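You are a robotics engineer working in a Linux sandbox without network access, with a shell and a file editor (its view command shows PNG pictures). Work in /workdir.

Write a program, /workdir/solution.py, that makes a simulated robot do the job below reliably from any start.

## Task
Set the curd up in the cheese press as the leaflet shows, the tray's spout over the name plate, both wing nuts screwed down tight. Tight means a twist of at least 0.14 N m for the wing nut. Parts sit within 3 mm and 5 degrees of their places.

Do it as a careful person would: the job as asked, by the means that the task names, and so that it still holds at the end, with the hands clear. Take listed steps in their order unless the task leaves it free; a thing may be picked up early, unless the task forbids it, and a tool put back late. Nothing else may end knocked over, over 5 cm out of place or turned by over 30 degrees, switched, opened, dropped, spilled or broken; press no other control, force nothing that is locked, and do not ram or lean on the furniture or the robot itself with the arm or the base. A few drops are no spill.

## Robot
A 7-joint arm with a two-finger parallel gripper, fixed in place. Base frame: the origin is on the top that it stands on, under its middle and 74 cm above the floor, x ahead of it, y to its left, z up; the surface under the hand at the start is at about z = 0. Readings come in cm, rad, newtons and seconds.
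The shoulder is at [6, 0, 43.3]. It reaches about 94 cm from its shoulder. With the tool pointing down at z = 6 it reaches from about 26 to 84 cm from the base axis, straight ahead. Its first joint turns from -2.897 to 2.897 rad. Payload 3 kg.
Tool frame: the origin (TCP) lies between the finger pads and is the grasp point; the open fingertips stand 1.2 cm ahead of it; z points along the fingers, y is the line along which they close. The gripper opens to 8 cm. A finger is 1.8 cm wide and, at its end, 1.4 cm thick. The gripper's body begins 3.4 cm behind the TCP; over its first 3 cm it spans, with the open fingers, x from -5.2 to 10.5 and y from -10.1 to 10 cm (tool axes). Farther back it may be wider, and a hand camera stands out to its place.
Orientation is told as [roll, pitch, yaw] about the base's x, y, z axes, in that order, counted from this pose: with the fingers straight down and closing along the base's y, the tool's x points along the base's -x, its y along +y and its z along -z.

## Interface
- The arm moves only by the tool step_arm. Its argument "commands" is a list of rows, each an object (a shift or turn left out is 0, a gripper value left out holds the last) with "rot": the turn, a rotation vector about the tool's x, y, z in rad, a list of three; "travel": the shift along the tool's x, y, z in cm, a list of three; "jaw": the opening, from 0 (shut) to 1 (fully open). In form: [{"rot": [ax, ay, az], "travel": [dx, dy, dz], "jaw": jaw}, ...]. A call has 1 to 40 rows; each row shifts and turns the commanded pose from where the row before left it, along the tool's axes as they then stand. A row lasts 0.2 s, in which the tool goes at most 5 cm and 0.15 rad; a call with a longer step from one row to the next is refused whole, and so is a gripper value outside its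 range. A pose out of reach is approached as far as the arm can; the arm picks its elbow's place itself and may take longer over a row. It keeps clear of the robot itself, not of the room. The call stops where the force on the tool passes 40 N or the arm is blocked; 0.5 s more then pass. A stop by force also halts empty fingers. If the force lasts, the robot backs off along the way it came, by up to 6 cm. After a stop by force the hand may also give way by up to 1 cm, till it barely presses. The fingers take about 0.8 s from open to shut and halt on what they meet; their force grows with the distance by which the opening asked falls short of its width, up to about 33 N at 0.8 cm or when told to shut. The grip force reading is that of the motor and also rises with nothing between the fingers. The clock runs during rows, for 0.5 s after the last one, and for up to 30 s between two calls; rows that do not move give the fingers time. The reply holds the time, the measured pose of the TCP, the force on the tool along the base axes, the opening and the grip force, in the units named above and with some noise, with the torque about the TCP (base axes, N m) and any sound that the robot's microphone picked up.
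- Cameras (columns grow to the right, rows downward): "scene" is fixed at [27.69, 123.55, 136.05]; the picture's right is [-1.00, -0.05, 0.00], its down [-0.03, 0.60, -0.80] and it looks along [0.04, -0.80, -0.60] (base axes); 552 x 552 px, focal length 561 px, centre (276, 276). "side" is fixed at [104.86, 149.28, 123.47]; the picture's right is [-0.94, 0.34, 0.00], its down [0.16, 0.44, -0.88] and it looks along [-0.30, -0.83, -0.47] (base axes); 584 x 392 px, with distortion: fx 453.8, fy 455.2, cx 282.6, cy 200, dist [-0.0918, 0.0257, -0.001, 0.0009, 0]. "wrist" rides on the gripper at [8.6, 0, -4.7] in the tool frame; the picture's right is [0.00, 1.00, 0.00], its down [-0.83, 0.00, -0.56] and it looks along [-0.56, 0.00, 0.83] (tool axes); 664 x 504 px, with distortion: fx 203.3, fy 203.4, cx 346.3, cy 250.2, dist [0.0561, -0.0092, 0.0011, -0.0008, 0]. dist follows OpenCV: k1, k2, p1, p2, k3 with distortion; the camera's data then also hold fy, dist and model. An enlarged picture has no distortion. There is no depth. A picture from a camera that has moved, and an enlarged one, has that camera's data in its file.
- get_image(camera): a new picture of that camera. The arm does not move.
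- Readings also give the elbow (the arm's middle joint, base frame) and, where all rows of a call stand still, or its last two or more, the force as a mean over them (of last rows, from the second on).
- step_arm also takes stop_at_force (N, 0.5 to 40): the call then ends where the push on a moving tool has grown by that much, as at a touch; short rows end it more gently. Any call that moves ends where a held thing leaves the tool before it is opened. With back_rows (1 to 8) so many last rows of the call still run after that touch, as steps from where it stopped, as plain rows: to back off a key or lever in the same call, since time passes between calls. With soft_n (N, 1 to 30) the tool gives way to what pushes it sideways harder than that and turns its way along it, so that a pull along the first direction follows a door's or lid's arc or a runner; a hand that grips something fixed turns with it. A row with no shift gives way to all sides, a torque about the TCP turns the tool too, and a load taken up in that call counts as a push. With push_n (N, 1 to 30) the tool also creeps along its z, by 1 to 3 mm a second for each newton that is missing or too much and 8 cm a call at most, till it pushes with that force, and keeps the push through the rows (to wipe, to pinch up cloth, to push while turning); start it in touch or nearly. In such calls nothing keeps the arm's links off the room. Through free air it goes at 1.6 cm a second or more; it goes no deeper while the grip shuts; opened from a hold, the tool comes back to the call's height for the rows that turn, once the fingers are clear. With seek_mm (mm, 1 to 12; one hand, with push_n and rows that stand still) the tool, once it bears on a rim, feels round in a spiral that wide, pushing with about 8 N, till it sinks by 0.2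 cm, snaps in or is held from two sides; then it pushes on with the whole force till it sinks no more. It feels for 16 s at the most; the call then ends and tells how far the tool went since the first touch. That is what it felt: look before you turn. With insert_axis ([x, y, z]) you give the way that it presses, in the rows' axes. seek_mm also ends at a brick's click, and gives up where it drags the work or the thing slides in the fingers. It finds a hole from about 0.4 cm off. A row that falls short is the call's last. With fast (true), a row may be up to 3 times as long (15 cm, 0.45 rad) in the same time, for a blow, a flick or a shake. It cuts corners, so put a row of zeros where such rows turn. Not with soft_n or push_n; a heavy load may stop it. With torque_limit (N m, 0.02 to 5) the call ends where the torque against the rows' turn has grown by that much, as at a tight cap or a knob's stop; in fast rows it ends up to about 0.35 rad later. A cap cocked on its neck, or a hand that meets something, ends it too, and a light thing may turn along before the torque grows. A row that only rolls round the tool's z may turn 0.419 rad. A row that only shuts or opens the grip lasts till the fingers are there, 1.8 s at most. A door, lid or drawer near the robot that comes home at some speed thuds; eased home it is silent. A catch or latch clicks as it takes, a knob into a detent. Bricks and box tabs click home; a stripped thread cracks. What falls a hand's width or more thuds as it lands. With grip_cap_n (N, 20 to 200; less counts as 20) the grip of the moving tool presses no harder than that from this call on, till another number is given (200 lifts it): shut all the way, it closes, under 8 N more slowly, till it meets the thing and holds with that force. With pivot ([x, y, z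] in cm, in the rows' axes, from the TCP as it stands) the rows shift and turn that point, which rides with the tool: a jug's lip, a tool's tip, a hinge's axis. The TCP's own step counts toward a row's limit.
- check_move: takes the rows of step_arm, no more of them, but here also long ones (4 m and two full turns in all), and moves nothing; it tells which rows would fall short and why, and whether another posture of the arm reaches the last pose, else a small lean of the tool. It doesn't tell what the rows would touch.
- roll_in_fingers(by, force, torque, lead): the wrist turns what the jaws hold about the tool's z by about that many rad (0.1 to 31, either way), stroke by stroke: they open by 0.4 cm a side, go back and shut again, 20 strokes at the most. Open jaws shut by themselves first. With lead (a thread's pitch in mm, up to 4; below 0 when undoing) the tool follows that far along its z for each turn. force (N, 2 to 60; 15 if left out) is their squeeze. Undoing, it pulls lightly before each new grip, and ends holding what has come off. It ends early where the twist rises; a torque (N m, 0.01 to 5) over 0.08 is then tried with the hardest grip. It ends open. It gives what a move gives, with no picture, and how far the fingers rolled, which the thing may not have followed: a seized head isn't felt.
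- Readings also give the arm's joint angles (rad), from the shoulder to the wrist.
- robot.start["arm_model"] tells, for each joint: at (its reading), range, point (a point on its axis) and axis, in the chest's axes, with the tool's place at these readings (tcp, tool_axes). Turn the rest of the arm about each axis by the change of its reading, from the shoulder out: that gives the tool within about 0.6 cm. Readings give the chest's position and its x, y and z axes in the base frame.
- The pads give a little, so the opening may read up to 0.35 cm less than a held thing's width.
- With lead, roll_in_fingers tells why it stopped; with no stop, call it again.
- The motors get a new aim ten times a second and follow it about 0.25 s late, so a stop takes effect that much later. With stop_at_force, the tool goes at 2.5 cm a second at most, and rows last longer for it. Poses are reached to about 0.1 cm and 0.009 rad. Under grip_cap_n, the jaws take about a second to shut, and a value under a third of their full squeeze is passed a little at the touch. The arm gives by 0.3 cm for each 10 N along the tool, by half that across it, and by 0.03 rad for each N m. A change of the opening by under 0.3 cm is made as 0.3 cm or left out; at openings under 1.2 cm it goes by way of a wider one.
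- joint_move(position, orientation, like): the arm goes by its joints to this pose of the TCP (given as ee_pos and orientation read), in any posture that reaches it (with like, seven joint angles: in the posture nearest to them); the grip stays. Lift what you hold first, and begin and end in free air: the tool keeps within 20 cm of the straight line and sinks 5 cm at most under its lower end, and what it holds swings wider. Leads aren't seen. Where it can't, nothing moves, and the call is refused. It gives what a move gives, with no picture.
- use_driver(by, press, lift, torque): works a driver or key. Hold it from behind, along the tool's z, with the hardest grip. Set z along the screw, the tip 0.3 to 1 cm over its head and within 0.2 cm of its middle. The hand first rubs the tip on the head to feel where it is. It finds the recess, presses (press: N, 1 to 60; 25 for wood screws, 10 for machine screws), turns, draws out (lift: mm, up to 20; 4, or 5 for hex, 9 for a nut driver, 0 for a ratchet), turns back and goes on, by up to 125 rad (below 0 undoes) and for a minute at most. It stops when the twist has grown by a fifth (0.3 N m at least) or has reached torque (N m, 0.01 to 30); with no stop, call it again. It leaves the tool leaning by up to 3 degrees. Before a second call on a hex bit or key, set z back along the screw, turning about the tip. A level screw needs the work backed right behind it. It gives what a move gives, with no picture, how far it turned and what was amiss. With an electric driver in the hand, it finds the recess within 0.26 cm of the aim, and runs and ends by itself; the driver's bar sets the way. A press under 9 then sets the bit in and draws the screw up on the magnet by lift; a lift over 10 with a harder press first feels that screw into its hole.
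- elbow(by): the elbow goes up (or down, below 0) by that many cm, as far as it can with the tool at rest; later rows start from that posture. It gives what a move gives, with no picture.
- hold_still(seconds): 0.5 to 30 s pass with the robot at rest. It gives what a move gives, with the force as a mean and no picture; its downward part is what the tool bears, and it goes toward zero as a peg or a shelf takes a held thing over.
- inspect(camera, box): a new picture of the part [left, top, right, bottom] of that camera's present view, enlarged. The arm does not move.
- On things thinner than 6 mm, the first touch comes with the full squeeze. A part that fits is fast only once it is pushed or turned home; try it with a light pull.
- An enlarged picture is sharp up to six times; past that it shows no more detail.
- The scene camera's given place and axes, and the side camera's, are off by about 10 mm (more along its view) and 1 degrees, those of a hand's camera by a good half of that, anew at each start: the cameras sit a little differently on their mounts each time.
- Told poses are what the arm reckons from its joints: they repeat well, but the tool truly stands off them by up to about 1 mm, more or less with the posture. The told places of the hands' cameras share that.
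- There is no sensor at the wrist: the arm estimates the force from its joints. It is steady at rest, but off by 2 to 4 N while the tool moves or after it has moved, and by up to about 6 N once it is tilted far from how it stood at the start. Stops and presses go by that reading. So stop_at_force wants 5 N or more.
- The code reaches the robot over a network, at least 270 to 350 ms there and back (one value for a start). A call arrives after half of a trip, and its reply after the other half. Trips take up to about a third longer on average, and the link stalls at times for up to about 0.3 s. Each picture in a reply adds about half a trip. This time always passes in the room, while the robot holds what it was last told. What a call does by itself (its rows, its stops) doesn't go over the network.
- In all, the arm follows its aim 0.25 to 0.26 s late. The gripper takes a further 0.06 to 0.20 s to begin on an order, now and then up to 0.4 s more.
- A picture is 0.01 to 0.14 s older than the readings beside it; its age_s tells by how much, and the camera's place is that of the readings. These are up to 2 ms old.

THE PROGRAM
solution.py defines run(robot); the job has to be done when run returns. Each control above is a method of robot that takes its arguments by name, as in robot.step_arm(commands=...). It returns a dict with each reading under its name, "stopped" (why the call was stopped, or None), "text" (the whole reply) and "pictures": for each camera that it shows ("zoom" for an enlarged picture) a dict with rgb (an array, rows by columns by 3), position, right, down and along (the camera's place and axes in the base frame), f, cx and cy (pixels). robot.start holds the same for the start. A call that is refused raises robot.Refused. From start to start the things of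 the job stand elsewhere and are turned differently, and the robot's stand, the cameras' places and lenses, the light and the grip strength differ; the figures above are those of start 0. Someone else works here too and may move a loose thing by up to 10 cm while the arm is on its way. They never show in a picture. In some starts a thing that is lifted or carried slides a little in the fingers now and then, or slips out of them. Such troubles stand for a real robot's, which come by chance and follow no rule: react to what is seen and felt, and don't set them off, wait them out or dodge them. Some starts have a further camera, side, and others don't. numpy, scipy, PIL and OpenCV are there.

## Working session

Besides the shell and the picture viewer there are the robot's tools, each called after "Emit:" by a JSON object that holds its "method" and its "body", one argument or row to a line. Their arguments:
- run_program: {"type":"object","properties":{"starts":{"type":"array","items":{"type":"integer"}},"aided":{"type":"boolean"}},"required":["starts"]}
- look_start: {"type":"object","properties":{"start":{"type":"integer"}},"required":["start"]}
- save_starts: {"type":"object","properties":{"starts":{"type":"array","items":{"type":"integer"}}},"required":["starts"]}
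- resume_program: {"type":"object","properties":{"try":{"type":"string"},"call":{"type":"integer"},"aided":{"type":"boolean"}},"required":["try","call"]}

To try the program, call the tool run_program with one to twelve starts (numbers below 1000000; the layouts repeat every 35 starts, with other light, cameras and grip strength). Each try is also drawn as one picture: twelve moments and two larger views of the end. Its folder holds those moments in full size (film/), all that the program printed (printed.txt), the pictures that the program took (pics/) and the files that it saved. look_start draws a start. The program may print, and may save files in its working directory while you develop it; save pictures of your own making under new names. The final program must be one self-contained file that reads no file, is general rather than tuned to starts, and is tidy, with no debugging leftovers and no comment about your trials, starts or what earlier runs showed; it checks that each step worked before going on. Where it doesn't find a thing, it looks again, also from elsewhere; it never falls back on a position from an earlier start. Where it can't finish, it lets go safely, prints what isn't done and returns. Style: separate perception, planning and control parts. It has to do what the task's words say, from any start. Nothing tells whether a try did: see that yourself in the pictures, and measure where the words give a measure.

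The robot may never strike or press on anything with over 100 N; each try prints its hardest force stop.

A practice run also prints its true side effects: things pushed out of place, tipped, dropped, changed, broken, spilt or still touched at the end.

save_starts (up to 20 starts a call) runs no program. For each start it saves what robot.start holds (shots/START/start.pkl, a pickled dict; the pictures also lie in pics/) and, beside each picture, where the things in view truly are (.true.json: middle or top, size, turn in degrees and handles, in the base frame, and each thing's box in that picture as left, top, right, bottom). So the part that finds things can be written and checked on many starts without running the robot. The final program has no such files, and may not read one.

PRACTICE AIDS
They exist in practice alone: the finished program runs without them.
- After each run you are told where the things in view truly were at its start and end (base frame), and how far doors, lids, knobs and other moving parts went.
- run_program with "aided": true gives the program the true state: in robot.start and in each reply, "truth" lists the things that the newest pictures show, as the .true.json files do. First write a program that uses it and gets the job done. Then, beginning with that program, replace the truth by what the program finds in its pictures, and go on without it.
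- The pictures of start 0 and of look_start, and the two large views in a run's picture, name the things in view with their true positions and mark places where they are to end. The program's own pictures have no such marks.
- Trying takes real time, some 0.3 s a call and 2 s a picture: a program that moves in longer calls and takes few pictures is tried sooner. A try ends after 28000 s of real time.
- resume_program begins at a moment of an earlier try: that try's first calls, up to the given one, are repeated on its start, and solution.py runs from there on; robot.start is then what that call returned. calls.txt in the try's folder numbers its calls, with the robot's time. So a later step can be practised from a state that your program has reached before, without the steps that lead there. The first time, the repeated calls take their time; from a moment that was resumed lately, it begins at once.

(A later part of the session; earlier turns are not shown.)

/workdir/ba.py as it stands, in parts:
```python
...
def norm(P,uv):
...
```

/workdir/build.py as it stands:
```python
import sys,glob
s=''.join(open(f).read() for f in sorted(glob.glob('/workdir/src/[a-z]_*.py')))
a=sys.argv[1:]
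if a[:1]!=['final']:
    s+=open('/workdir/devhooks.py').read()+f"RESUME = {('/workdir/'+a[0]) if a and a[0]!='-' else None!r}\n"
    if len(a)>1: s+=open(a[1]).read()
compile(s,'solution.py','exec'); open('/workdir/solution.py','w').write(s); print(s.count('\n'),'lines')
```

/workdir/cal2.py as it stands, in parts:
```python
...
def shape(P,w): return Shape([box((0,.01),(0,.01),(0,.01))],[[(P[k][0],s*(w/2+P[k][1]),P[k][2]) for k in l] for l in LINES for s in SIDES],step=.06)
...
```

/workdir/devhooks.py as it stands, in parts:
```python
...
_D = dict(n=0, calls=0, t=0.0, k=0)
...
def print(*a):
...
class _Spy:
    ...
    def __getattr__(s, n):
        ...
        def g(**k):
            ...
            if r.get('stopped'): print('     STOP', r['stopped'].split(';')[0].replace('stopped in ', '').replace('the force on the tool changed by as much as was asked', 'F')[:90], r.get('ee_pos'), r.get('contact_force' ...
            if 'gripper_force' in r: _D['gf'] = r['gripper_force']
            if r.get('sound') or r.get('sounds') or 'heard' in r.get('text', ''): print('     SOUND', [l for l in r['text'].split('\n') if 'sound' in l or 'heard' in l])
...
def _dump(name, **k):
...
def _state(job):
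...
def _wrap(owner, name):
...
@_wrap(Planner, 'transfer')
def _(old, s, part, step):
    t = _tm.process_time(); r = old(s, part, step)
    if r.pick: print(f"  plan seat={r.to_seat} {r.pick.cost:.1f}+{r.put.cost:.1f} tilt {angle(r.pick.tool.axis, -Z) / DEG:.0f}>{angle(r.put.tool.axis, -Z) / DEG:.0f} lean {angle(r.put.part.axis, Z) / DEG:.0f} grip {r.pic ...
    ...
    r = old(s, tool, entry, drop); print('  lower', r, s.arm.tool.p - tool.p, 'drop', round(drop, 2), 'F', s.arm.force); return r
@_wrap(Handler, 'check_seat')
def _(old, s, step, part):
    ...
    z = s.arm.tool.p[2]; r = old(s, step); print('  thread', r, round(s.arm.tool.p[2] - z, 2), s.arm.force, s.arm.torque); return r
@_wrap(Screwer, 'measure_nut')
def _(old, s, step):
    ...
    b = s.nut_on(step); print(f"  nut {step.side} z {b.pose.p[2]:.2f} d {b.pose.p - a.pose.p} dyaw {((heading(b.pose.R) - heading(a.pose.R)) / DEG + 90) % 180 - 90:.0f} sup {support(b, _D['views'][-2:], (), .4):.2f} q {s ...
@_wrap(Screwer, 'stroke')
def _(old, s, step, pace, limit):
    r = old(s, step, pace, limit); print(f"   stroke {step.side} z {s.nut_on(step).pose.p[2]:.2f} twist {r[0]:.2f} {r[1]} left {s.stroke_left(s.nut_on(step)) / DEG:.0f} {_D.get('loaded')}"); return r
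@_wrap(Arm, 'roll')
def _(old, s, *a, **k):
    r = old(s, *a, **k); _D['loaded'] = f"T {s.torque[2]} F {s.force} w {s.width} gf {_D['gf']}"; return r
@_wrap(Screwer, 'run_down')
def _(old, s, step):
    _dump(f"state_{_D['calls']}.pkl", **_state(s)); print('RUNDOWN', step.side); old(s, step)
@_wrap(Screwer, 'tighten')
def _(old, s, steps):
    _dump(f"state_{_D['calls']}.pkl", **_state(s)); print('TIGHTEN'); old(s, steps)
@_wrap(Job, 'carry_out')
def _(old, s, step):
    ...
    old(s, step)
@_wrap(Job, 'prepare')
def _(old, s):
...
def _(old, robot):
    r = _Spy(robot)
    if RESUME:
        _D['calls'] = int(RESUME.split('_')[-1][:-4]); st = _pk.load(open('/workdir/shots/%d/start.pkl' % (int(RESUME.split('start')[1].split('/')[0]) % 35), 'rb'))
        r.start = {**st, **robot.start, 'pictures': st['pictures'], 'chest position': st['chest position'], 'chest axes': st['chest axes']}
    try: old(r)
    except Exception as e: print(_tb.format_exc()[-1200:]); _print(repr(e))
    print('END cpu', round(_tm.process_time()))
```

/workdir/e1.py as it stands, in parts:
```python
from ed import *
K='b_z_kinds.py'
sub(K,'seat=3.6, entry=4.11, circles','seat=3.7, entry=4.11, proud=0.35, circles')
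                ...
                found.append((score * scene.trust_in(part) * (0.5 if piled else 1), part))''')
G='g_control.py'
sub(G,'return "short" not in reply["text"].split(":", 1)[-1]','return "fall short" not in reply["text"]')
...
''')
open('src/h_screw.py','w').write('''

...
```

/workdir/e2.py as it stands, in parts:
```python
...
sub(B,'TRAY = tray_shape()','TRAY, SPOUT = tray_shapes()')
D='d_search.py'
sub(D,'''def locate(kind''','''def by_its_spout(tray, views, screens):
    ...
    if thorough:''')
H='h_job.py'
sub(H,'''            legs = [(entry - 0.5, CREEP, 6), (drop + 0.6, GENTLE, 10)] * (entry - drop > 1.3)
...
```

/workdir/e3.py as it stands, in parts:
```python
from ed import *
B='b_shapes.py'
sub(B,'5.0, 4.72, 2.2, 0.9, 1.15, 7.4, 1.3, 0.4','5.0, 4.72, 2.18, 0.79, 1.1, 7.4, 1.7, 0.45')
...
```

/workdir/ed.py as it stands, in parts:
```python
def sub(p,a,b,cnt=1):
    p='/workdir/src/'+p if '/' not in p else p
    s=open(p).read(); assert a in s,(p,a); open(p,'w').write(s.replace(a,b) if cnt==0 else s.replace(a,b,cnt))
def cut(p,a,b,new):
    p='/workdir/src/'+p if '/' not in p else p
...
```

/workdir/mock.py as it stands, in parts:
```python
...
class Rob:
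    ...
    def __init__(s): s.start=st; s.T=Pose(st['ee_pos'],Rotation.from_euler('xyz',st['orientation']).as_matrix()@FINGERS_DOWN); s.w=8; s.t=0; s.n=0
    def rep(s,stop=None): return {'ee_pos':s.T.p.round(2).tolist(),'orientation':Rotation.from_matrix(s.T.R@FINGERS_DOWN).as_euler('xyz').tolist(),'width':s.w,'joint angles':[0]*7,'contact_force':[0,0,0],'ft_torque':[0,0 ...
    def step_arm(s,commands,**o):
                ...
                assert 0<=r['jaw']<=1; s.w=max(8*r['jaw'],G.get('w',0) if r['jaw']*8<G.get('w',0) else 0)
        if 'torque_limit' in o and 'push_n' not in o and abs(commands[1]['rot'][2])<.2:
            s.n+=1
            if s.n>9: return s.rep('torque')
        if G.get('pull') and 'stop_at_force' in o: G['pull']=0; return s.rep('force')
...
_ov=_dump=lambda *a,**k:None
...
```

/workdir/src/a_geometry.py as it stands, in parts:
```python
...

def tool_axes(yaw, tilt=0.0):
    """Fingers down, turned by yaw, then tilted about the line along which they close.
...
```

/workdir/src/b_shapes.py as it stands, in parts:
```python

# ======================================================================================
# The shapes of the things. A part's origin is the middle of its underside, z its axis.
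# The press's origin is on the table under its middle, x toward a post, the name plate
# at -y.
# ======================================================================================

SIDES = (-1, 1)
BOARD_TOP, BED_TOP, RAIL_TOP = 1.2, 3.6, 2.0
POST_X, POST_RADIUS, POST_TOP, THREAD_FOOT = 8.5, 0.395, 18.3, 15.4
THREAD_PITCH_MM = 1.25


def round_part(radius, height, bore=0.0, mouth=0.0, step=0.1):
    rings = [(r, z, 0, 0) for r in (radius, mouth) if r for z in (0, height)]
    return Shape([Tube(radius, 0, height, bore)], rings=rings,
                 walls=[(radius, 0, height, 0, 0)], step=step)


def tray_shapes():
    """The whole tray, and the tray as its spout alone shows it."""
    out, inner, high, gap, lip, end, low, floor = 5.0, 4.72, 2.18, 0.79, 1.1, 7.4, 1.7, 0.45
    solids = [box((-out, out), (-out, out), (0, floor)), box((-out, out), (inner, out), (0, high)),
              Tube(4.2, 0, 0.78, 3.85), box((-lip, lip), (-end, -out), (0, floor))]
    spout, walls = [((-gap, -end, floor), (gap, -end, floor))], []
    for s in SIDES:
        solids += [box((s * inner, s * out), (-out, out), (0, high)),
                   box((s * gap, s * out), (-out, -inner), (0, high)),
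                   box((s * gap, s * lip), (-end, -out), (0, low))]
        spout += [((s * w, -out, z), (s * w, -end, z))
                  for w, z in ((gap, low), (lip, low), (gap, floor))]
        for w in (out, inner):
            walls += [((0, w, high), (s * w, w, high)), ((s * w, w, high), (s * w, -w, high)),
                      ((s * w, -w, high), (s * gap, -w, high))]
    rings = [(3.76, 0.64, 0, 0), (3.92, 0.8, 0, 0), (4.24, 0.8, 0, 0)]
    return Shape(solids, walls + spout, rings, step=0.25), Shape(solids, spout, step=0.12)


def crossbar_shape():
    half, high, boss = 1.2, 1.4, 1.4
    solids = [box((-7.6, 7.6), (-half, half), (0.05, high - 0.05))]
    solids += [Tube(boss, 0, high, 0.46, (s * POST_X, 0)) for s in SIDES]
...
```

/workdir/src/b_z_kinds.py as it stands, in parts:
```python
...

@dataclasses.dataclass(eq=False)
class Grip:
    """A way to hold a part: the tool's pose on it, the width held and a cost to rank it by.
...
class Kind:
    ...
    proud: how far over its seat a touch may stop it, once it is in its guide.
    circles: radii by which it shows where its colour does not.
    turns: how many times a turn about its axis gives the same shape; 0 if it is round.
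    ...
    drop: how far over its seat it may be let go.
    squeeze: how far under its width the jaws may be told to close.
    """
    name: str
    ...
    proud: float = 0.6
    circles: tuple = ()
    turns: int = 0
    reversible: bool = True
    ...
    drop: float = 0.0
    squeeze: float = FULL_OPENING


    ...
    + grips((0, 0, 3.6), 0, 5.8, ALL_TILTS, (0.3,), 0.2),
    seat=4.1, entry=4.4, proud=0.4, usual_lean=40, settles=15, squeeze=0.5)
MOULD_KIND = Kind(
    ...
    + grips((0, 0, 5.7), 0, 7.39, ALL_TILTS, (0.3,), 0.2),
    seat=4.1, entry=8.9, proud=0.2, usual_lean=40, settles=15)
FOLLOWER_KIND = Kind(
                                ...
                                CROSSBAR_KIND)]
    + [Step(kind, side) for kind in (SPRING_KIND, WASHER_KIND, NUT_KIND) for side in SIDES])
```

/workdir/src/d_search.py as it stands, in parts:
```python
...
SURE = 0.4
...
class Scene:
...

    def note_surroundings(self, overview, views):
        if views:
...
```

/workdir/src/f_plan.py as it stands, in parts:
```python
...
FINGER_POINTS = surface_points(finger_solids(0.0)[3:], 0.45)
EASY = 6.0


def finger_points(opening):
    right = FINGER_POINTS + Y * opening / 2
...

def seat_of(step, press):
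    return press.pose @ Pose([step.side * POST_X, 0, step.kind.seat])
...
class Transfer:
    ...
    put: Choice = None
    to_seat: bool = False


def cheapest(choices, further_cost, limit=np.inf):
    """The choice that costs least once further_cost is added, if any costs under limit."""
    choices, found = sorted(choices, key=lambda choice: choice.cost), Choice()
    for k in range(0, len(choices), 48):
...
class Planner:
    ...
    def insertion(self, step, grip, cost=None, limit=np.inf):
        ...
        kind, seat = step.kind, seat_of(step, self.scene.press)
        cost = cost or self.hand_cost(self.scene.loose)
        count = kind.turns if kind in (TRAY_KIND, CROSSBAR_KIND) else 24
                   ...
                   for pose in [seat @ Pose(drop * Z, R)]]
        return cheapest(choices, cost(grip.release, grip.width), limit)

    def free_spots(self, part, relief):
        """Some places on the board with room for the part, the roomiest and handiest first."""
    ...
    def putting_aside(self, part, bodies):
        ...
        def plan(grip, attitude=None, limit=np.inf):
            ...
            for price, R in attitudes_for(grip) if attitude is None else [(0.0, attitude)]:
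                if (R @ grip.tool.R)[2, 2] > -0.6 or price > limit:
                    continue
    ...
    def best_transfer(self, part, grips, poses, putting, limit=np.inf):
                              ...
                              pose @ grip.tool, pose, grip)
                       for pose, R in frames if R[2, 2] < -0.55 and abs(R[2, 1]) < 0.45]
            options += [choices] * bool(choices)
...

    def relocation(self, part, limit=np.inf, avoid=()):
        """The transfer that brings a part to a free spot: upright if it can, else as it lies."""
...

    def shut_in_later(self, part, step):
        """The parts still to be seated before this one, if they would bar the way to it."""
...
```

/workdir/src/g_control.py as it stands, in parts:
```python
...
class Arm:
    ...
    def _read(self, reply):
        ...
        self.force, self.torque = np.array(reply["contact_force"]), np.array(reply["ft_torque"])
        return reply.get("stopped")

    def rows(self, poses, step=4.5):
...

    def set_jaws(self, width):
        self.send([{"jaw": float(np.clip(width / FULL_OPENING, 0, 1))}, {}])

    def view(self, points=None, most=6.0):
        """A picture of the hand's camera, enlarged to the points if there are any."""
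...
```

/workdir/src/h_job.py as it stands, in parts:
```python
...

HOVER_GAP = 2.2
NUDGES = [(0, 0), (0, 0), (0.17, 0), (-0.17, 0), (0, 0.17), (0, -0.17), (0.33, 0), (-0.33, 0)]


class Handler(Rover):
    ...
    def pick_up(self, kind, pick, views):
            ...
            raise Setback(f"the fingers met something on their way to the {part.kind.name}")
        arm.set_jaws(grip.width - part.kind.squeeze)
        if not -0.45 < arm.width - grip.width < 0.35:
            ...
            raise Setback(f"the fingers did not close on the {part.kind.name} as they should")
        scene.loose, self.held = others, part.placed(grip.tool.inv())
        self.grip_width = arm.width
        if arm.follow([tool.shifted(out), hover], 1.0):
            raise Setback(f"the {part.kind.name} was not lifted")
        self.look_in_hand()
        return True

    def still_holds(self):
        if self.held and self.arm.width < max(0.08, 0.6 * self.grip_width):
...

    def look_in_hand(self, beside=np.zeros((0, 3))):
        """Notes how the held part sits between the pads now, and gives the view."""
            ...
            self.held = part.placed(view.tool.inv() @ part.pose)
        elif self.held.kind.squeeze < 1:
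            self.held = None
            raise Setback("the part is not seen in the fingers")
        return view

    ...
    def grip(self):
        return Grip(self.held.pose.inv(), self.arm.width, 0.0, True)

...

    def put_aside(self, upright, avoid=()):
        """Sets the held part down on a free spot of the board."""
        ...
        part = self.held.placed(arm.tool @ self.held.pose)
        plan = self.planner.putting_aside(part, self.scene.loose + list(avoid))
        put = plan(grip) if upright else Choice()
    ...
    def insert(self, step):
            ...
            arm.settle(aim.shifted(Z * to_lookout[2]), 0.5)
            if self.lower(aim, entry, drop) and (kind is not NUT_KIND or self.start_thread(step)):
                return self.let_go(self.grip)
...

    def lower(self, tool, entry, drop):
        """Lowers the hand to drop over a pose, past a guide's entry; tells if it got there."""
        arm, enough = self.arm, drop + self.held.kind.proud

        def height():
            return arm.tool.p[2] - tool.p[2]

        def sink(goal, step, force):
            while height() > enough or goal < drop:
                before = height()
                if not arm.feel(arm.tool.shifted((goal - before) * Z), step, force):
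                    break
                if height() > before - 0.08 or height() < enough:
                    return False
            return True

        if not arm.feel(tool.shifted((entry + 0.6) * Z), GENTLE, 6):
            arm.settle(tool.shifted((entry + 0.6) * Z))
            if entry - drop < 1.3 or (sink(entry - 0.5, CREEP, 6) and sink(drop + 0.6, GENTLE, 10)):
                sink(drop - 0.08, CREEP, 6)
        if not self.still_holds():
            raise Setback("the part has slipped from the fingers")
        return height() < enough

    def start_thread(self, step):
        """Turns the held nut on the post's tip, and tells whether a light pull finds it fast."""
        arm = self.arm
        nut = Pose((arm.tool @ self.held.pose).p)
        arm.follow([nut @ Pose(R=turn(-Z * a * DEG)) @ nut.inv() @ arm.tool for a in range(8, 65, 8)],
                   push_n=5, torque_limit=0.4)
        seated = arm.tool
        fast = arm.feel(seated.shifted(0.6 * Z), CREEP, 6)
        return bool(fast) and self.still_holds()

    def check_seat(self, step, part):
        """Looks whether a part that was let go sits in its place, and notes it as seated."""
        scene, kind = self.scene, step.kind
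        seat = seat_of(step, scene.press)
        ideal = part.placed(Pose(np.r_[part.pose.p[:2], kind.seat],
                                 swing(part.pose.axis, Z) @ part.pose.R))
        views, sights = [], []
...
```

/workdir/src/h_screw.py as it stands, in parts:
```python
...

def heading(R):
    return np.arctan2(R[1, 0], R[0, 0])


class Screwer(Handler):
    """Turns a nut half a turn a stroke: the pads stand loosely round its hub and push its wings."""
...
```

```bash
cd /workdir; cat > e4.py <<'E'
from ed import *
# kinds
sub('b_z_kinds.py','    squeeze: how far under its width the jaws may be told to close.\n','    soft: it takes no hard grip.\n')
sub('b_z_kinds.py','    squeeze: float = FULL_OPENING\n','    soft: bool = False\n')
sub('b_z_kinds.py','squeeze=0.5)','soft=True)')
sub('b_z_kinds.py','''    + [Step(kind, side) for kind in (SPRING_KIND, WASHER_KIND, NUT_KIND) for side in SIDES])
''','''    + [Step(kind, side) for kind in (SPRING_KIND, WASHER_KIND, NUT_KIND) for side in SIDES])
NUT_STEPS = LEAFLET_STEPS[-2:]
''')
sub('a_geometry.py','def tool_axes(','''def heading(R):
    return np.arctan2(R[1, 0], R[0, 0])


def tool_axes(''')
# arm
sub('g_control.py','''        return reply.get("stopped")
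''','''        self.grip_force = reply["gripper_force"]
        return reply.get("stopped")
''')
cut('g_control.py','    def set_jaws(','    def view(','''    def set_jaws(self, *widths):
        """Takes the jaws through some widths, and on to the last if a stop halts them."""
        rows = [{"jaw": float(np.clip(width / FULL_OPENING, 0, 1))} for width in widths] + [{}]
        if self.send(rows):
            self.send(rows[-2:])

    def seek_down(self):
        """Pressing lightly downward, feels round in a small spiral till the hand sinks."""
        self.send([{}, {}], push_n=5, seek_mm=3, insert_axis=(-self.tool.R[2]).tolist())

''')
# planner
sub('f_plan.py','def seat_of(','''def tip_grips(nut):
    """Level grips across the wing tips of a lying nut, which rests on its hub and one tip."""
    along, corners = unit(nut.pose.axis * (1, 1, 0)), nut.corners
    across = corners @ np.cross(Z, along)
    tips, found = corners[[across.argmin(), across.argmax()]], []
    for flip, tilt, gap in itertools.product((0, np.pi), range(-25, 66, 5), (0.09, 0.2)):
        R = tool_axes(np.arctan2(along[1], along[0]) + flip, tilt * DEG)
        level = corners[:, 2].min() + gap - (FINGER_POINTS @ R[2]).min()
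        places = np.r_[tips.mean(0)[:2], level] + np.arange(-1, 1, 0.04)[:, None] * along
        x, _, z = np.abs((tips - places[:, None]) @ R - 0.36 * Z).T
        inset = np.minimum(np.minimum(0.89 - x, 0.83 - z), (1.48 - x - z) * 0.7).min(0)
        if inset.max() > 0.12:
            found.append(Grip(nut.pose.inv() @ Pose(places[inset.argmax()], R), np.ptp(across),
                              12 * max(0.0, 0.3 - inset.max()), False))
    return found


def seat_of(''')
cut('f_plan.py','    def relocation(','    def shut_in_later','''    def relocation(self, part, easy, limit=np.inf):
        """The transfer that brings a part to a free spot: upright if it can, else as it lies."""
        plan = self.putting_aside(part, self.scene.others(part))

        def upright(pick, most):
            return plan(pick.grip, None, most)

        def as_it_lies(pick, most):
            return plan(pick.grip, pick.part.R, most)

        found = self.best_transfer(part, part.kind.grips, alike(part), upright, limit)
        if part.kind is NUT_KIND and abs(part.pose.axis[2]) < 0.6:
            found = self.best_transfer(part, tip_grips(part), [part.pose], upright,
                                       min(limit, found.cost)) or found
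        if found.cost > easy:
            found = self.best_transfer(part, part.kind.grips, alike(part), as_it_lies,
                                       min(limit, found.cost) - 3.5) or found
        if not found and limit == np.inf:
            found = self.best_transfer(part, pinches(part), [part.pose], as_it_lies)
        return found

    def transfer(self, part, step, moves=0):
        """How to take a part: straight to its seat, or first to a spot where it lies better.

        The more moves it has had already, the more awkward a grip may be.
        """
        easy, direct = EASY * (1 + moves), self.direct(part, step)
        if direct.cost < easy:
            return direct
        return self.relocation(part, easy, direct.cost - 3) or direct

''')
sub('f_plan.py','''    to_seat: bool = False

''','''    to_seat: bool = False

    def __bool__(self):
        return self.pick is not None

''')
sub('f_plan.py','[2, 2] > -0.6 or price','[2, 2] > -STEEPEST or price')
sub('f_plan.py','if R[2, 2] < -0.55 and','if R[2, 2] < -STEEPEST and')
sub('f_plan.py','EASY = 6.0\n','EASY = 6.0\nSTEEPEST = np.cos(66 * DEG)\nSTARTING_TURN = 112 * DEG\n')
sub('f_plan.py','''        return cheapest(choices, cost(grip.release, grip.width), limit)

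    def free_spots''','''        costs = [cost(grip.release, grip.width)]
        if kind is NUT_KIND:
            costs.append(lambda poses: self.posture_cost(
                [turned_about(seat.p, pose, -STARTING_TURN) for pose in poses]))
        return cheapest(choices, summed(*costs), limit)

    def free_spots''')
sub('f_plan.py','def seat_of(','''def turned_about(place, pose, by):
    """The pose, turned about the upright line through a place."""
    return Pose(place, turn(Z * by)) @ pose.shifted(-place)


def seat_of(''')
# handler
cut('h_job.py','        arm.set_jaws(grip.width - part.kind.squeeze)','        scene.loose, self.held','''        if not self.close_on(kind, grip.width):
            arm.set_jaws(grip.opening)
            arm.follow([hover], 1.0)
            raise Setback(f"the fingers did not close on the {kind.name} as they should")
''')
sub('h_job.py','''        self.grip_width = arm.width
        if arm.follow([tool.shifted(out), hover], 1.0):
            raise Setback(f"the {part.kind.name} was not lifted")
''','''        if arm.feel(tool.shifted(out), GENTLE, 15) or arm.follow([hover], 1.2):
            self.let_go(grip)
            raise Setback(f"the {kind.name} was not lifted")
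''')
cut('h_job.py','    def still_holds(','    def look_in_hand','''    def close_on(self, kind, width):
        """Shuts the fingers, by stages on a soft part; tells whether they hold what they should."""
        arm, asked = self.arm, width - 0.7
        if kind.soft:
            arm.set_jaws(width, width - 0.35, asked)
            for _ in range(3):
                if not SOFT_GRIP[0] < arm.grip_force < SOFT_GRIP[1]:
                    asked += 0.3 if arm.grip_force > SOFT_GRIP[0] else -0.3
                    arm.set_jaws(asked)
        else:
            arm.set_jaws(0.0)
        self.grip_width = arm.width
        return arm.grip_force > 2 if kind.soft else -0.45 < arm.width - width < 0.35

    def still_holds(self):
        arm = self.arm
        if self.held and (arm.width < max(0.08, 0.6 * self.grip_width) or arm.grip_force < 1.1):
            self.held = None
        return self.held is not None

''')
sub('h_job.py','''        elif self.held.kind.squeeze < 1:
            self.held = None
            raise Setback("the part is not seen in the fingers")
''','')
sub('h_job.py','''        return Grip(self.held.pose.inv(), self.arm.width, 0.0, True)''','''        squash = 0.7 if self.held.kind.soft else 0.0
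        return Grip(self.held.pose.inv(), self.arm.width + squash, 0.0, True)''')
sub('h_job.py','HOVER_GAP = 2.2\n','HOVER_GAP = 2.2\nSOFT_GRIP = (3.2, 8.0)\n')
sub('h_job.py','def put_aside(self, upright, avoid=()):','def put_aside(self, upright):')
sub('h_job.py','self.scene.loose + list(avoid))','self.scene.loose)')
sub('h_job.py','self.start_thread(step)):','self.start_thread()):')
cut('h_job.py','    def lower(',None,'''    def lower(self, tool, entry, drop):
        """Lowers the hand to drop over a pose, past a guide's entry; tells if it got there."""
        arm, kind = self.arm, self.held.kind
        enough = drop + kind.proud

        def height():
            return arm.tool.p[2] - tool.p[2]

        def sink(goal, step, force):
            """A touch that comes twice at one height is real, and the way past it is felt for."""
            while height() > enough or goal < drop:
                before = height()
                if height() < goal or not arm.feel(arm.tool.shifted((goal - before) * Z), step, force):
                    break
                if height() < enough or not self.still_holds():
                    return False
                if height() > before - 0.08:
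                    if height() > kind.seeks_below:
                        return False
                    arm.seek_down()
                    if height() > before - 0.25 or height() < enough:
                        return False
            return True

        if not arm.feel(tool.shifted((entry + 0.6) * Z), GENTLE, 6):
            arm.settle(tool.shifted((entry + 0.6) * Z))
            if entry - drop < 1.3 or (sink(entry - 0.5, CREEP, 6) and sink(drop + 0.6, GENTLE, 8)):
                sink(drop - 0.08, CREEP, 6)
        if not self.still_holds():
            raise Setback("the part has slipped from the fingers")
        return height() < enough

    def start_thread(self):
        """Turns the held nut on the post's tip, and tells whether a light pull finds it fast."""
        arm, nut = self.arm, self.arm.tool(self.held.pose.p)
        arm.follow([turned_about(nut, arm.tool, -by) for by in np.linspace(0, STARTING_TURN, 15)[1:]],
                   push_n=5, torque_limit=0.7)
        fast = arm.feel(arm.tool.shifted(0.6 * Z), CREEP, 7)
        return bool(fast) and self.still_holds()

    def look_at_seat(self, step, rotation):
        """(likeness, part, views) for what shows on a step's seat, from two sides."""
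        scene, kind = self.scene, step.kind
        ideal = Part(kind, Pose(seat_of(step, scene.press).p, swing(rotation[:, 2], Z) @ rotation))
        views, sights = [], []
        for _ in range(2):
            views.append(self.look_from(
                around(ideal.middle + kind.shape.middle[2] * Z, 0.4), 12 + 1.2 * kind.shape.reach,
                padded(ideal, 1.2), slant=0.5, earlier=sights))
            sights.append(unit(ideal.middle - views[-1].eye.p))
        starts = [ideal.placed(ideal.pose.shifted(rise * Z)) for rise in (0, 0.3, 1.2)]
        if kind is NUT_KIND:
            starts = [ideal.placed(ideal.pose.shifted(rise * Z)).turned(R)
                      for rise in (0, -0.5) for R in yaws(8, np.pi)]
        _, seen = best(refit(start, views, (0.5, 0.25, 0.12), slack(0.3, 0.2, 3, 8), scene.screens, 0.2)
                       for start in starts)
        if kind is TRAY_KIND:
            seen = by_its_spout(seen, views, scene.screens)[1]
        return likeness(seen, views, scene.screens, 0.2, give=0.1), seen, views

    def check_seat(self, step, rotation, least=0.25):
        """Notes the part that shows on a seat as seated, or as loose; gives it and the views."""
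        score, part, views = self.look_at_seat(step, rotation)
        if score < least:
            raise Setback(f"no {step.kind.name} is seen on its seat")
        if sits_in_place(step, part, self.scene.press):
            self.scene.note_seated(step, part)
        else:
            self.scene.loose = self.scene.others(part) + [part]
        return part, views
''')
sub('b_z_kinds.py','    circles: radii by','    seeks_below: up to how far over its seat it may be pressed to feel for the way in.\n    circles: radii by')
sub('b_z_kinds.py','    circles: tuple = ()\n','    seeks_below: float = np.inf\n    circles: tuple = ()\n')
sub('b_z_kinds.py','proud=0.4, usual_lean','proud=0.4, seeks_below=0.0, usual_lean')
sub('b_z_kinds.py','proud=0.2, usual_lean','proud=0.25, seeks_below=1.0, usual_lean')
sub('f_plan.py','''@dataclasses.dataclass
class Choice''','''def sits_in_place(step, part, press):
    """Whether a part, as it was seen, sits on its seat."""
    kind, seat = step.kind, seat_of(step, press)
    off = part.pose.p - seat.p
    low, high = (-1.0, 0.6) if kind is NUT_KIND else (-0.5, 0.5)
    if kind in (TRAY_KIND, CROSSBAR_KIND) and (
            max(np.sum(R * part.pose.R) for R in seat.R @ yaws(kind.turns)) < 1 + 2 * np.cos(5 * DEG)):
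        return False
    return (np.linalg.norm(off[:2]) < (0.25 if kind.soft else 0.4) and low < off[2] < high
            and angle(part.pose.axis, Z) < (10 if step.side else 4) * DEG)


@dataclasses.dataclass
class Choice''')
sub('d_search.py','    def note_surroundings(','''    def note_seated(self, step, part):
        pose = Pose(part.pose.p, swing(part.pose.axis, Z) @ part.pose.R)
        self.seated[step] = self.press.pose.inv() @ pose
        if step.kind is not NUT_KIND:
            self.seated[step].p[2] = step.kind.seat
        self.loose = self.others(part)
        self.update()

    def note_surroundings(''')
open('src/h_screw.py','w').write('''

# ======================================================================================
# Control: screwing the wing nuts down
# ======================================================================================

STROKE, WING_LAG = 210 * DEG, 40 * DEG
ROUND_HUB, CLEAR_OF_WINGS, OVER_NUT = 1.95, 5.2, 1.85
NEAR_WASHER = WASHER_KIND.seat + 0.5 + 0.27
FAST, SLOW, INCH = 0.41, 0.08, 0.035
# The twist is read to about 0.15 N m, so the aim lies well over the 0.14 N m that is asked.
TIGHT = 0.55
BEARING = 5.0


class Screwer(Handler):
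    """Turns a nut half a turn a stroke: the pads stand loosely round its hub and push its wings."""

    def nut_on(self, step):
        return Part(NUT_KIND, self.scene.press.pose @ self.scene.seated[step])

    def stroke_pose(self, nut, left):
        """The tool on a nut, with so much of the stroke still before it."""
        kinematics = self.kinematics
        yaw = (kinematics.polar(nut.pose)[0] - (kinematics.low[6] + kinematics.high[6]) / 2
               - STROKE / 2 + left)
        return Pose(nut.pose.p + OVER_NUT * Z, tool_axes(yaw))

    def stroke_left(self, nut):
        left = heading(self.arm.tool.R) - heading(self.stroke_pose(nut, 0).R)
        return (left + 1) % (2 * np.pi) - 1

    def measure_nut(self, step):
        """With the open fingers round a nut, looks at it from both ends of a stroke."""
        arm, nut, views = self.arm, self.nut_on(step), []
        for left in sorted((0.0, STROKE), key=lambda left: abs(left - self.stroke_left(nut))):
            arm.roll(self.stroke_left(nut) - left, FAST, CLEAR_OF_WINGS)
            views.append(self.look(padded(nut, 0.9)))
        score, seen = best(refit(nut.turned(R), views, (0.4,), slack(0.3, 0.3, 0.3, 15), (), 0.4)
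                           for R in yaws(8, np.pi))
        if score < 0.4:
            raise Setback("the wing nut is not seen on its post")
        self.scene.note_seated(step, seen)

    def reach_round_nut(self, step):
        tool = self.stroke_pose(self.nut_on(step), 0.0)
        self.arm.set_jaws(CLEAR_OF_WINGS)
        self.travel(tool.shifted(3 * Z))
        if self.arm.feel(tool, GENTLE, 7):
            raise Setback("the fingers met something beside the wing nut")
        self.measure_nut(step)

    def stroke(self, step, pace):
        """One stroke; tells whether it ended with the nut tight.

        Wings that resist force the pads apart, so the grip force tells a real twist from noise.
        """
        arm, nut = self.arm, self.nut_on(step)
        wings = heading(nut.pose.R) - heading(self.stroke_pose(nut, 0).R)
        to_turn = (wings - WING_LAG - 0.2) % np.pi + 0.2
        left = min(to_turn + WING_LAG, STROKE)
        arm.roll(self.stroke_left(nut) - left, FAST, CLEAR_OF_WINGS)
        arm.settle(self.stroke_pose(nut, left), 0.09)
        idle, jaws, tight = arm.torque[2], ROUND_HUB, False
        for _ in range(20):
            bearing = arm.grip_force > BEARING and jaws is None
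            arm.roll(INCH if bearing else left, pace, jaws, torque_limit=0.3 if pace < FAST else 0.6)
            left, jaws = self.stroke_left(nut), None
            tight = arm.grip_force > 2 * BEARING and arm.torque[2] - idle > TIGHT
            if tight or left < (-0.2 if arm.grip_force > BEARING else 0.05):
                break
        arm.set_jaws(CLEAR_OF_WINGS)
        turned = max(0.0, to_turn - left)
        self.scene.seated[step] = self.scene.press.pose.inv() @ Pose(
            nut.pose.p - Z * turned / (2 * np.pi) * THREAD_PITCH, turn(-Z * turned) @ nut.pose.R)
        return tight

    def leave_nut(self):
        self.arm.set_jaws(CLEAR_OF_WINGS)
        self.arm.follow([self.arm.tool.shifted(4 * Z)], 1.5)

    def run_down(self, step):
        """Spins a nut down till it is about to bear on its washer."""
        self.reach_round_nut(step)
        while self.scene.seated[step].p[2] > NEAR_WASHER:
            before = self.scene.seated[step].p[2]
            for _ in range(5):
                if self.scene.seated[step].p[2] > NEAR_WASHER and self.stroke(step, FAST):
                    return self.leave_nut()
            expected = self.scene.seated[step].p[2]
            self.measure_nut(step)
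            if before - expected > 0.2 > 2 * (before - self.scene.seated[step].p[2]):
                raise Setback("the wing nut does not follow the thread")
        return self.leave_nut()

    def tighten(self, step):
        self.reach_round_nut(step)
        if not any(self.stroke(step, SLOW) for _ in range(12)):
            raise Setback("the wing nut does not come tight")
        self.measure_nut(step)
        self.leave_nut()
''')
sub('b_shapes.py','THREAD_PITCH_MM = 1.25','THREAD_PITCH = 0.125')
open('src/i_run.py','w').write('''

# ======================================================================================
# Control: the job
# ======================================================================================

MOST_SETBACKS = 9


class Job(Screwer):
    def __init__(self, robot):
        super().__init__(robot)
        self.tightened = []

    def prepare(self):
        for _ in range(3):
            try:
                self.survey(self.find_press())
                return self.measure_press()
            except Setback as setback:
                print("While looking round:", setback)
        raise GiveUp("the press could not be measured")

    def fetch(self, step):
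        """Takes a part for a step from where it lies to its seat, laying it anew if need be."""
        scene, moves = self.scene, 0
        seat = seat_of(step, scene.press)
        noted = sorted((part for part in scene.loose if part.kind is step.kind),
                       key=lambda part: np.linalg.norm((part.middle - seat.p)[:2]) > 3)
        if not noted:
            raise Setback("none is in sight")
        part, views = self.examine(noted[0])
        if step.kind is not NUT_KIND and sits_in_place(step, part, scene.press):
            return scene.note_seated(step, part)
        for _ in range(8):
            transfer = self.planner.transfer(part, step, moves)
            if not transfer:
                raise Setback("no way to take it was found")
            if not self.pick_up(step.kind, transfer.pick, views):
                part = min((p for p in scene.loose if p.kind is step.kind),
                           key=lambda p: np.linalg.norm(p.middle - part.middle))
            elif not transfer.to_seat:
                part, views = self.examine(self.put_aside(transfer.put.part.axis[2] > 0.85))
                moves += 1
            elif step.kind is NUT_KIND:
                return scene.note_seated(step, self.insert(step))
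            else:
                part, views = self.check_seat(step, self.insert(step).pose.R)
                if step in scene.seated:
                    return None
        raise Setback("it was not brought into a good grip")

    def carry_out(self, step, tight=False):
        """Works on a step till it is done, taking stock anew after each setback."""
        for setbacks in range(MOST_SETBACKS):
            try:
                if setbacks:
                    self.recover(step, setbacks)
                if step not in self.scene.seated:
                    self.fetch(step)
                if step.kind is NUT_KIND and (self.scene.seated[step].p[2] > NEAR_WASHER):
                    self.run_down(step)
                if tight:
                    self.tighten(step)
                    self.tightened.append(step)
                return
            except Setback as setback:
                print(f"Setback with the {step.kind.name}: {setback}")
        raise GiveUp(f"the {step.kind.name} gave too many setbacks")

    def free_hand(self):
        """Puts down what the hand holds, opens it and lifts it."""
        if self.still_holds():
            self.put_aside(True)
        self.arm.set_jaws(min(max(self.arm.width + 1.0, 3.0), FULL_OPENING))
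        self.arm.follow([self.kinematics.within_span(self.arm.tool.shifted(4 * Z), 0, FULL_STRETCH)])

    def recover(self, step, setbacks):
        """Frees the hand and looks for the step's part: on its seat, then all round."""
        scene, seat = self.scene, seat_of(step, self.scene.press)
        left_there = not self.still_holds() and np.linalg.norm((self.arm.tool.p - seat.p)[:2]) < 10
        self.free_hand()
        scene.seated.pop(step, None)
        scene.update()
        self.measure_press()
        if left_there or step.kind is NUT_KIND:
            score, part, _ = self.look_at_seat(step, seat.R)
            if score > SURE and sits_in_place(step, part, scene.press):
                return scene.note_seated(step, part)
        return self.survey(spread=1.0 + 0.25 * (setbacks % 3 == 0), slant=0.4 * (setbacks % 2 == 0))

    def run(self):
        self.prepare()
        for step in LEAFLET_STEPS:
            self.carry_out(step)
        for step in reversed(NUT_STEPS):
            self.carry_out(step, tight=True)

    def left_to_do(self):
        seated = self.scene.seated if self.scene else ()
        return ([f"seat a {step.kind.name}" for step in LEAFLET_STEPS if step not in seated]
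                + ["tighten a wing nut" for step in NUT_STEPS if step not in self.tightened])

    def withdraw(self):
        """Lets go safely and takes the hand well clear."""
        arm = self.arm
        try:
            self.free_hand()
        except Setback:
            if self.still_holds():
                arm.feel(arm.tool.shifted(-arm.tool.p[2] * Z), GENTLE, 6)
                self.let_go(self.grip)
        arm.follow([self.kinematics.within_span(arm.tool.shifted(Z * max(0, 34 - arm.tool.p[2])),
                                                *WRIST_SPAN)])


def run(robot):
    job = Job(robot)
    try:
        job.run()
        print("The press is set up, and both wing nuts are tight.")
    except (GiveUp, robot.Refused) as reason:
        print(f"Stopped, as {reason}. Not done: {', '.join(job.left_to_do())}.")
    job.withdraw()
''')
# hooks
H='/workdir/devhooks.py'
sub(H,'''def _(old, s, part, step):
    t = _tm.process_time(); r = old(s, part, step)''','''def _(old, s, part, step, *a):
    t = _tm.process_time(); r = old(s, part, step, *a)''')
cut(H,"@_wrap(Handler, 'check_seat')","@_wrap(Screwer, 'measure_nut')",'''@_wrap(Handler, 'look_at_seat')
def _(old, s, step, R):
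    sc, p, views = old(s, step, R); _ov(views[-1], [p], 'seated', s.scene.screens); _dump(f"check_{_D['calls']}.pkl", views=views, part=p, **_state(s))
    print(f"  seat check {step.kind.name}: {sc:.2f} off {p.pose.p - seat_of(step, s.scene.press).p} tilt {angle(p.pose.axis, Z) / DEG:.1f}", 'ok' if sits_in_place(step, p, s.scene.press) else 'BAD'); return sc, p, views
@_wrap(Handler, 'close_on')
def _(old, s, kind, w):
    r = old(s, kind, w)
    if kind.soft or not r: print('  close', r, w, s.arm.width, s.arm.grip_force)
    return r
@_wrap(Arm, 'seek_down')
def _(old, s):
    a = s.tool.p; old(s); print('  SEEK', s.tool.p - a, _D['text'].split('\\n')[0][:200])
@_wrap(Screwer, 'start_thread')
def _(old, s):
    z = s.arm.tool.p[2]; r = old(s); print('  thread', r, round(s.arm.tool.p[2] - z, 2), s.arm.force, s.arm.torque); return r
''')
sub(H,"            if 'gripper_force' in r:","            _D['text'] = r.get('text', '')\n            if 'gripper_force' in r:")
cut(H,"@_wrap(Screwer, 'stroke')","@_wrap(Job, 'prepare')",'''@_wrap(Screwer, 'stroke')
def _(old, s, step, pace):
    _D['loaded'] = []; r = old(s, step, pace)
    if r or len(_D['loaded']) > 2: print(f"   stroke {step.side} z {s.nut_on(step).pose.p[2]:.2f} {r} left {s.stroke_left(s.nut_on(step)) / DEG:.0f} T/w/gf {' '.join(_D['loaded'])}")
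    return r
@_wrap(Arm, 'roll')
def _(old, s, *a, **k):
    r = old(s, *a, **k); _D.setdefault('loaded', []).append(f"{s.torque[2]}/{s.width}/{_D['gf']}"); return r
@_wrap(Job, 'carry_out')
def _(old, s, step, tight=False):
    if step not in s.scene.seated or tight: _dump(f"state_{_D['calls']}.pkl", **_state(s)); print('STEP', step.kind.name, step.side, 'tight' * tight, f'cpu {_tm.process_time():.0f}')
    old(s, step, tight)
''')
E
python3 e4.py; python3 build.py; sed -i "s/s.w<3)\],'stopped':stop,'time':s.t,'gripper_force':0/s.w<3)*(s.n%4==3)*3],'stopped':stop,'time':s.t,'gripper_force':(5 if 5<s.w<6 else 30) if G.get('w') else 15*(s.n%4==3 and s.w<3)/; s/if s.n>9: return/if s.n%4==3: return/; s/abs(commands\[1\]\['rot'\]\[2\])<.2/abs(commands[-2]['rot'][2])<.2/" mock.py; OMP_NUM_THREADS=1 timeout 550 python3 mock.py runs/010_start6/survey_41.pkl 6; grep -v "hand 0\|seat shift\|lower T\|seat check.*ok" /tmp/mock/log.txt | cut -c1-170 | tail -50
```

```text
2691 lines
[130|145]  exam crossbar at [  2.99 -14.68   2.35] axis [-0.01 -0.02  1.  ] [0.8, 0.8]
[130|145]   plan seat=True 0.3+0.6 tilt 1>0 lean 0 grip [0.   0.   1.45] w 2.4 cpu 1
[153|168] STEP spring -1  cpu 10
[157|174]  exam spring at [15.85 13.56  2.58] axis [0. 0. 1.] [0.8, 0.8]
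[157|174]   plan seat=True 0.1+0.2 tilt 0>0 lean 0 grip [0.  0.  2.2] w 1.6 cpu 0
[179|197] STEP spring 1  cpu 12
[183|203]  exam spring at [8.03 9.88 2.52] axis [ 0.06 -0.01  1.  ] [0.8, 0.8]
[183|203]   plan seat=True 0.2+0.3 tilt 14>15 lean 0 grip [-0.08  0.    2.19] w 1.6 cpu 1
[205|225] STEP washer -1  cpu 13
[209|230]  exam washer at [23.94  0.62  2.24] axis [0. 0. 1.] [0.8, 0.8]
[209|230]   plan seat=True 1.2+0.2 tilt 0>0 lean 0 grip [0.  0.  1.3] w 2.4 cpu 0
[231|248] STEP washer 1  cpu 15
[235|255]  exam washer at [17.34  0.76  2.24] axis [0. 0. 1.] [0.8, 0.8]
[235|255]   plan seat=True 0.5+0.2 tilt 0>0 lean 0 grip [0.  0.  0.7] w 2.4 cpu 0
[257|278] STEP wing nut -1  cpu 16
[261|283]  exam wing nut at [24.04 -8.65  2.01] axis [-0.09  1.   -0.  ] [0.8, 0.8]
[261|283]   plan seat=False 0.8+0.5 tilt 40>38 lean 12 grip [0.14 0.7  1.52] w 4.2 cpu 2
[281|308]  exam wing nut at [30.1   9.57  2.23] axis [0. 0. 1.] [0.8, 0.8]
[281|308]   plan seat=True 0.8+0.2 tilt 0>0 lean 0 grip [0.  0.  1.4] w 1.6 cpu 0
[297|329]      STOP force [34.0, 50.05, 20.03] [0, 0, 0]
[297|329]   thread True 0.6 [0 0 0] [0. 0. 0.]
[306|336]   nut -1 z 18.63 d [ 0. -0.  0.] dyaw -0 sup 0.80 q [0 0 0 0 0 0 0]
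[327|362]   nut -1 z 18.34 d [ 0. -0.  0.] dyaw 0 sup 0.80 q [0 0 0 0 0 0 0]
[348|387]   nut -1 z 18.03 d [-0. -0.  0.] dyaw 0 sup 0.80 q [0 0 0 0 0 0 0]
[370|413]   nut -1 z 17.71 d [ 0. -0.  0.] dyaw 0 sup 0.80 q [0 0 0 0 0 0 0]
[377|419]   nut -1 z 17.65 d [ 0. -0.  0.] dyaw 0 sup 0.80 q [0 0 0 0 0 0 0]
[379|420] STEP wing nut 1  cpu 20
[383|429]  exam wing nut at [29.03 -0.96  2.01] axis [ 0.81  0.58 -0.  ] [0.8, 0.8]
[383|429]   plan seat=False 2.5+0.3 tilt 45>39 lean 6 grip [-0.02  0.57  1.6 ] w 4.2 cpu 1
[404|460]  exam wing nut at [30.03  9.67  2.38] axis [ 0.   -0.1   0.99] [0.8, 0.8]
[404|460]   plan seat=True 1.2+0.2 tilt 6>0 lean 0 grip [0.   0.   1.55] w 1.6 cpu 0
[420|478]      STOP force [34.14, 33.05, 20.18] [0, 0, 0]
[420|478]   thread True 0.6 [0 0 0] [0. 0. 0.]
[429|484]   nut 1 z 18.63 d [0. 0. 0.] dyaw -0 sup 0.80 q [0 0 0 0 0 0 0]
[450|510]   nut 1 z 18.34 d [0. 0. 0.] dyaw 0 sup 0.80 q [0 0 0 0 0 0 0]
[471|535]   nut 1 z 18.03 d [0. 0. 0.] dyaw 0 sup 0.80 q [0 0 0 0 0 0 0]
[493|561]   nut 1 z 17.72 d [-0.  0.  0.] dyaw 0 sup 0.80 q [0 0 0 0 0 0 0]
[500|567]   nut 1 z 17.65 d [-0.  0.  0.] dyaw 0 sup 0.80 q [0 0 0 0 0 0 0]
[502|568] STEP wing nut 1 tight cpu 23
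[509|579]   nut 1 z 17.65 d [-0.  0.  0.] dyaw 0 sup 0.80 q [0 0 0 0 0 0 0]
[515|596]      STOP torque [34.14, 33.05, 19.51] [0, 0, 0]
[516|597]    stroke 1 z 17.56 True left 105 T/w/gf 0.0/5.2/0 0.8999999999999999/1.95/15
[520|600]   nut 1 z 17.56 d [-0.  0.  0.] dyaw 0 sup 0.80 q [0 0 0 0 0 0 0]
[522|601] STEP wing nut -1 tight cpu 23
[529|608]   nut -1 z 17.65 d [ 0. -0.  0.] dyaw 0 sup 0.80 q [0 0 0 0 0 0 0]
[536|630]      STOP torque [34.0, 50.05, 19.5] [0, 0, 0]
[537|630]    stroke -1 z 17.53 True left 0 T/w/gf 0.0/5.2/0 0.8999999999999999/1.95/15
[541|633]   nut -1 z 17.53 d [ 0. -0.  0.] dyaw 0 sup 0.80 q [0 0 0 0 0 0 0]
[543|634] The press is set up, and both wing nuts are tight.
[546|635] END cpu 24
```

```bash
cd /workdir; python3 - <<'E'
from ed import *
H='/workdir/devhooks.py'
cut(H,"    if RESUME:\n        _D['calls']","    try: old(r)","""    if RESUME:
        _D['calls'] = int(RESUME.split('_')[-1][:-4]); f = _os.path.dirname(RESUME) + '/start.pkl'
        st = _pk.load(open(f if _os.path.exists(f) else '/workdir/shots/%d/start.pkl' % (int(RESUME.split('start')[1].split('/')[0]) % 35), 'rb'))
        r.start = {**st, **robot.start, 'pictures': st['pictures'], 'chest position': st['chest position'], 'chest axes': st['chest axes']}
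    _pk.dump({**r.start, 'pictures': {'wrist': r.start['pictures']['wrist']}}, open('start.pkl', 'wb'))
""")
E
python3 build.py; df -h /workdir | tail -1; du -sh runs
```

```text
2693 lines
/dev/vda        252G  3.1G   79G   4% /
1.5G	runs
```

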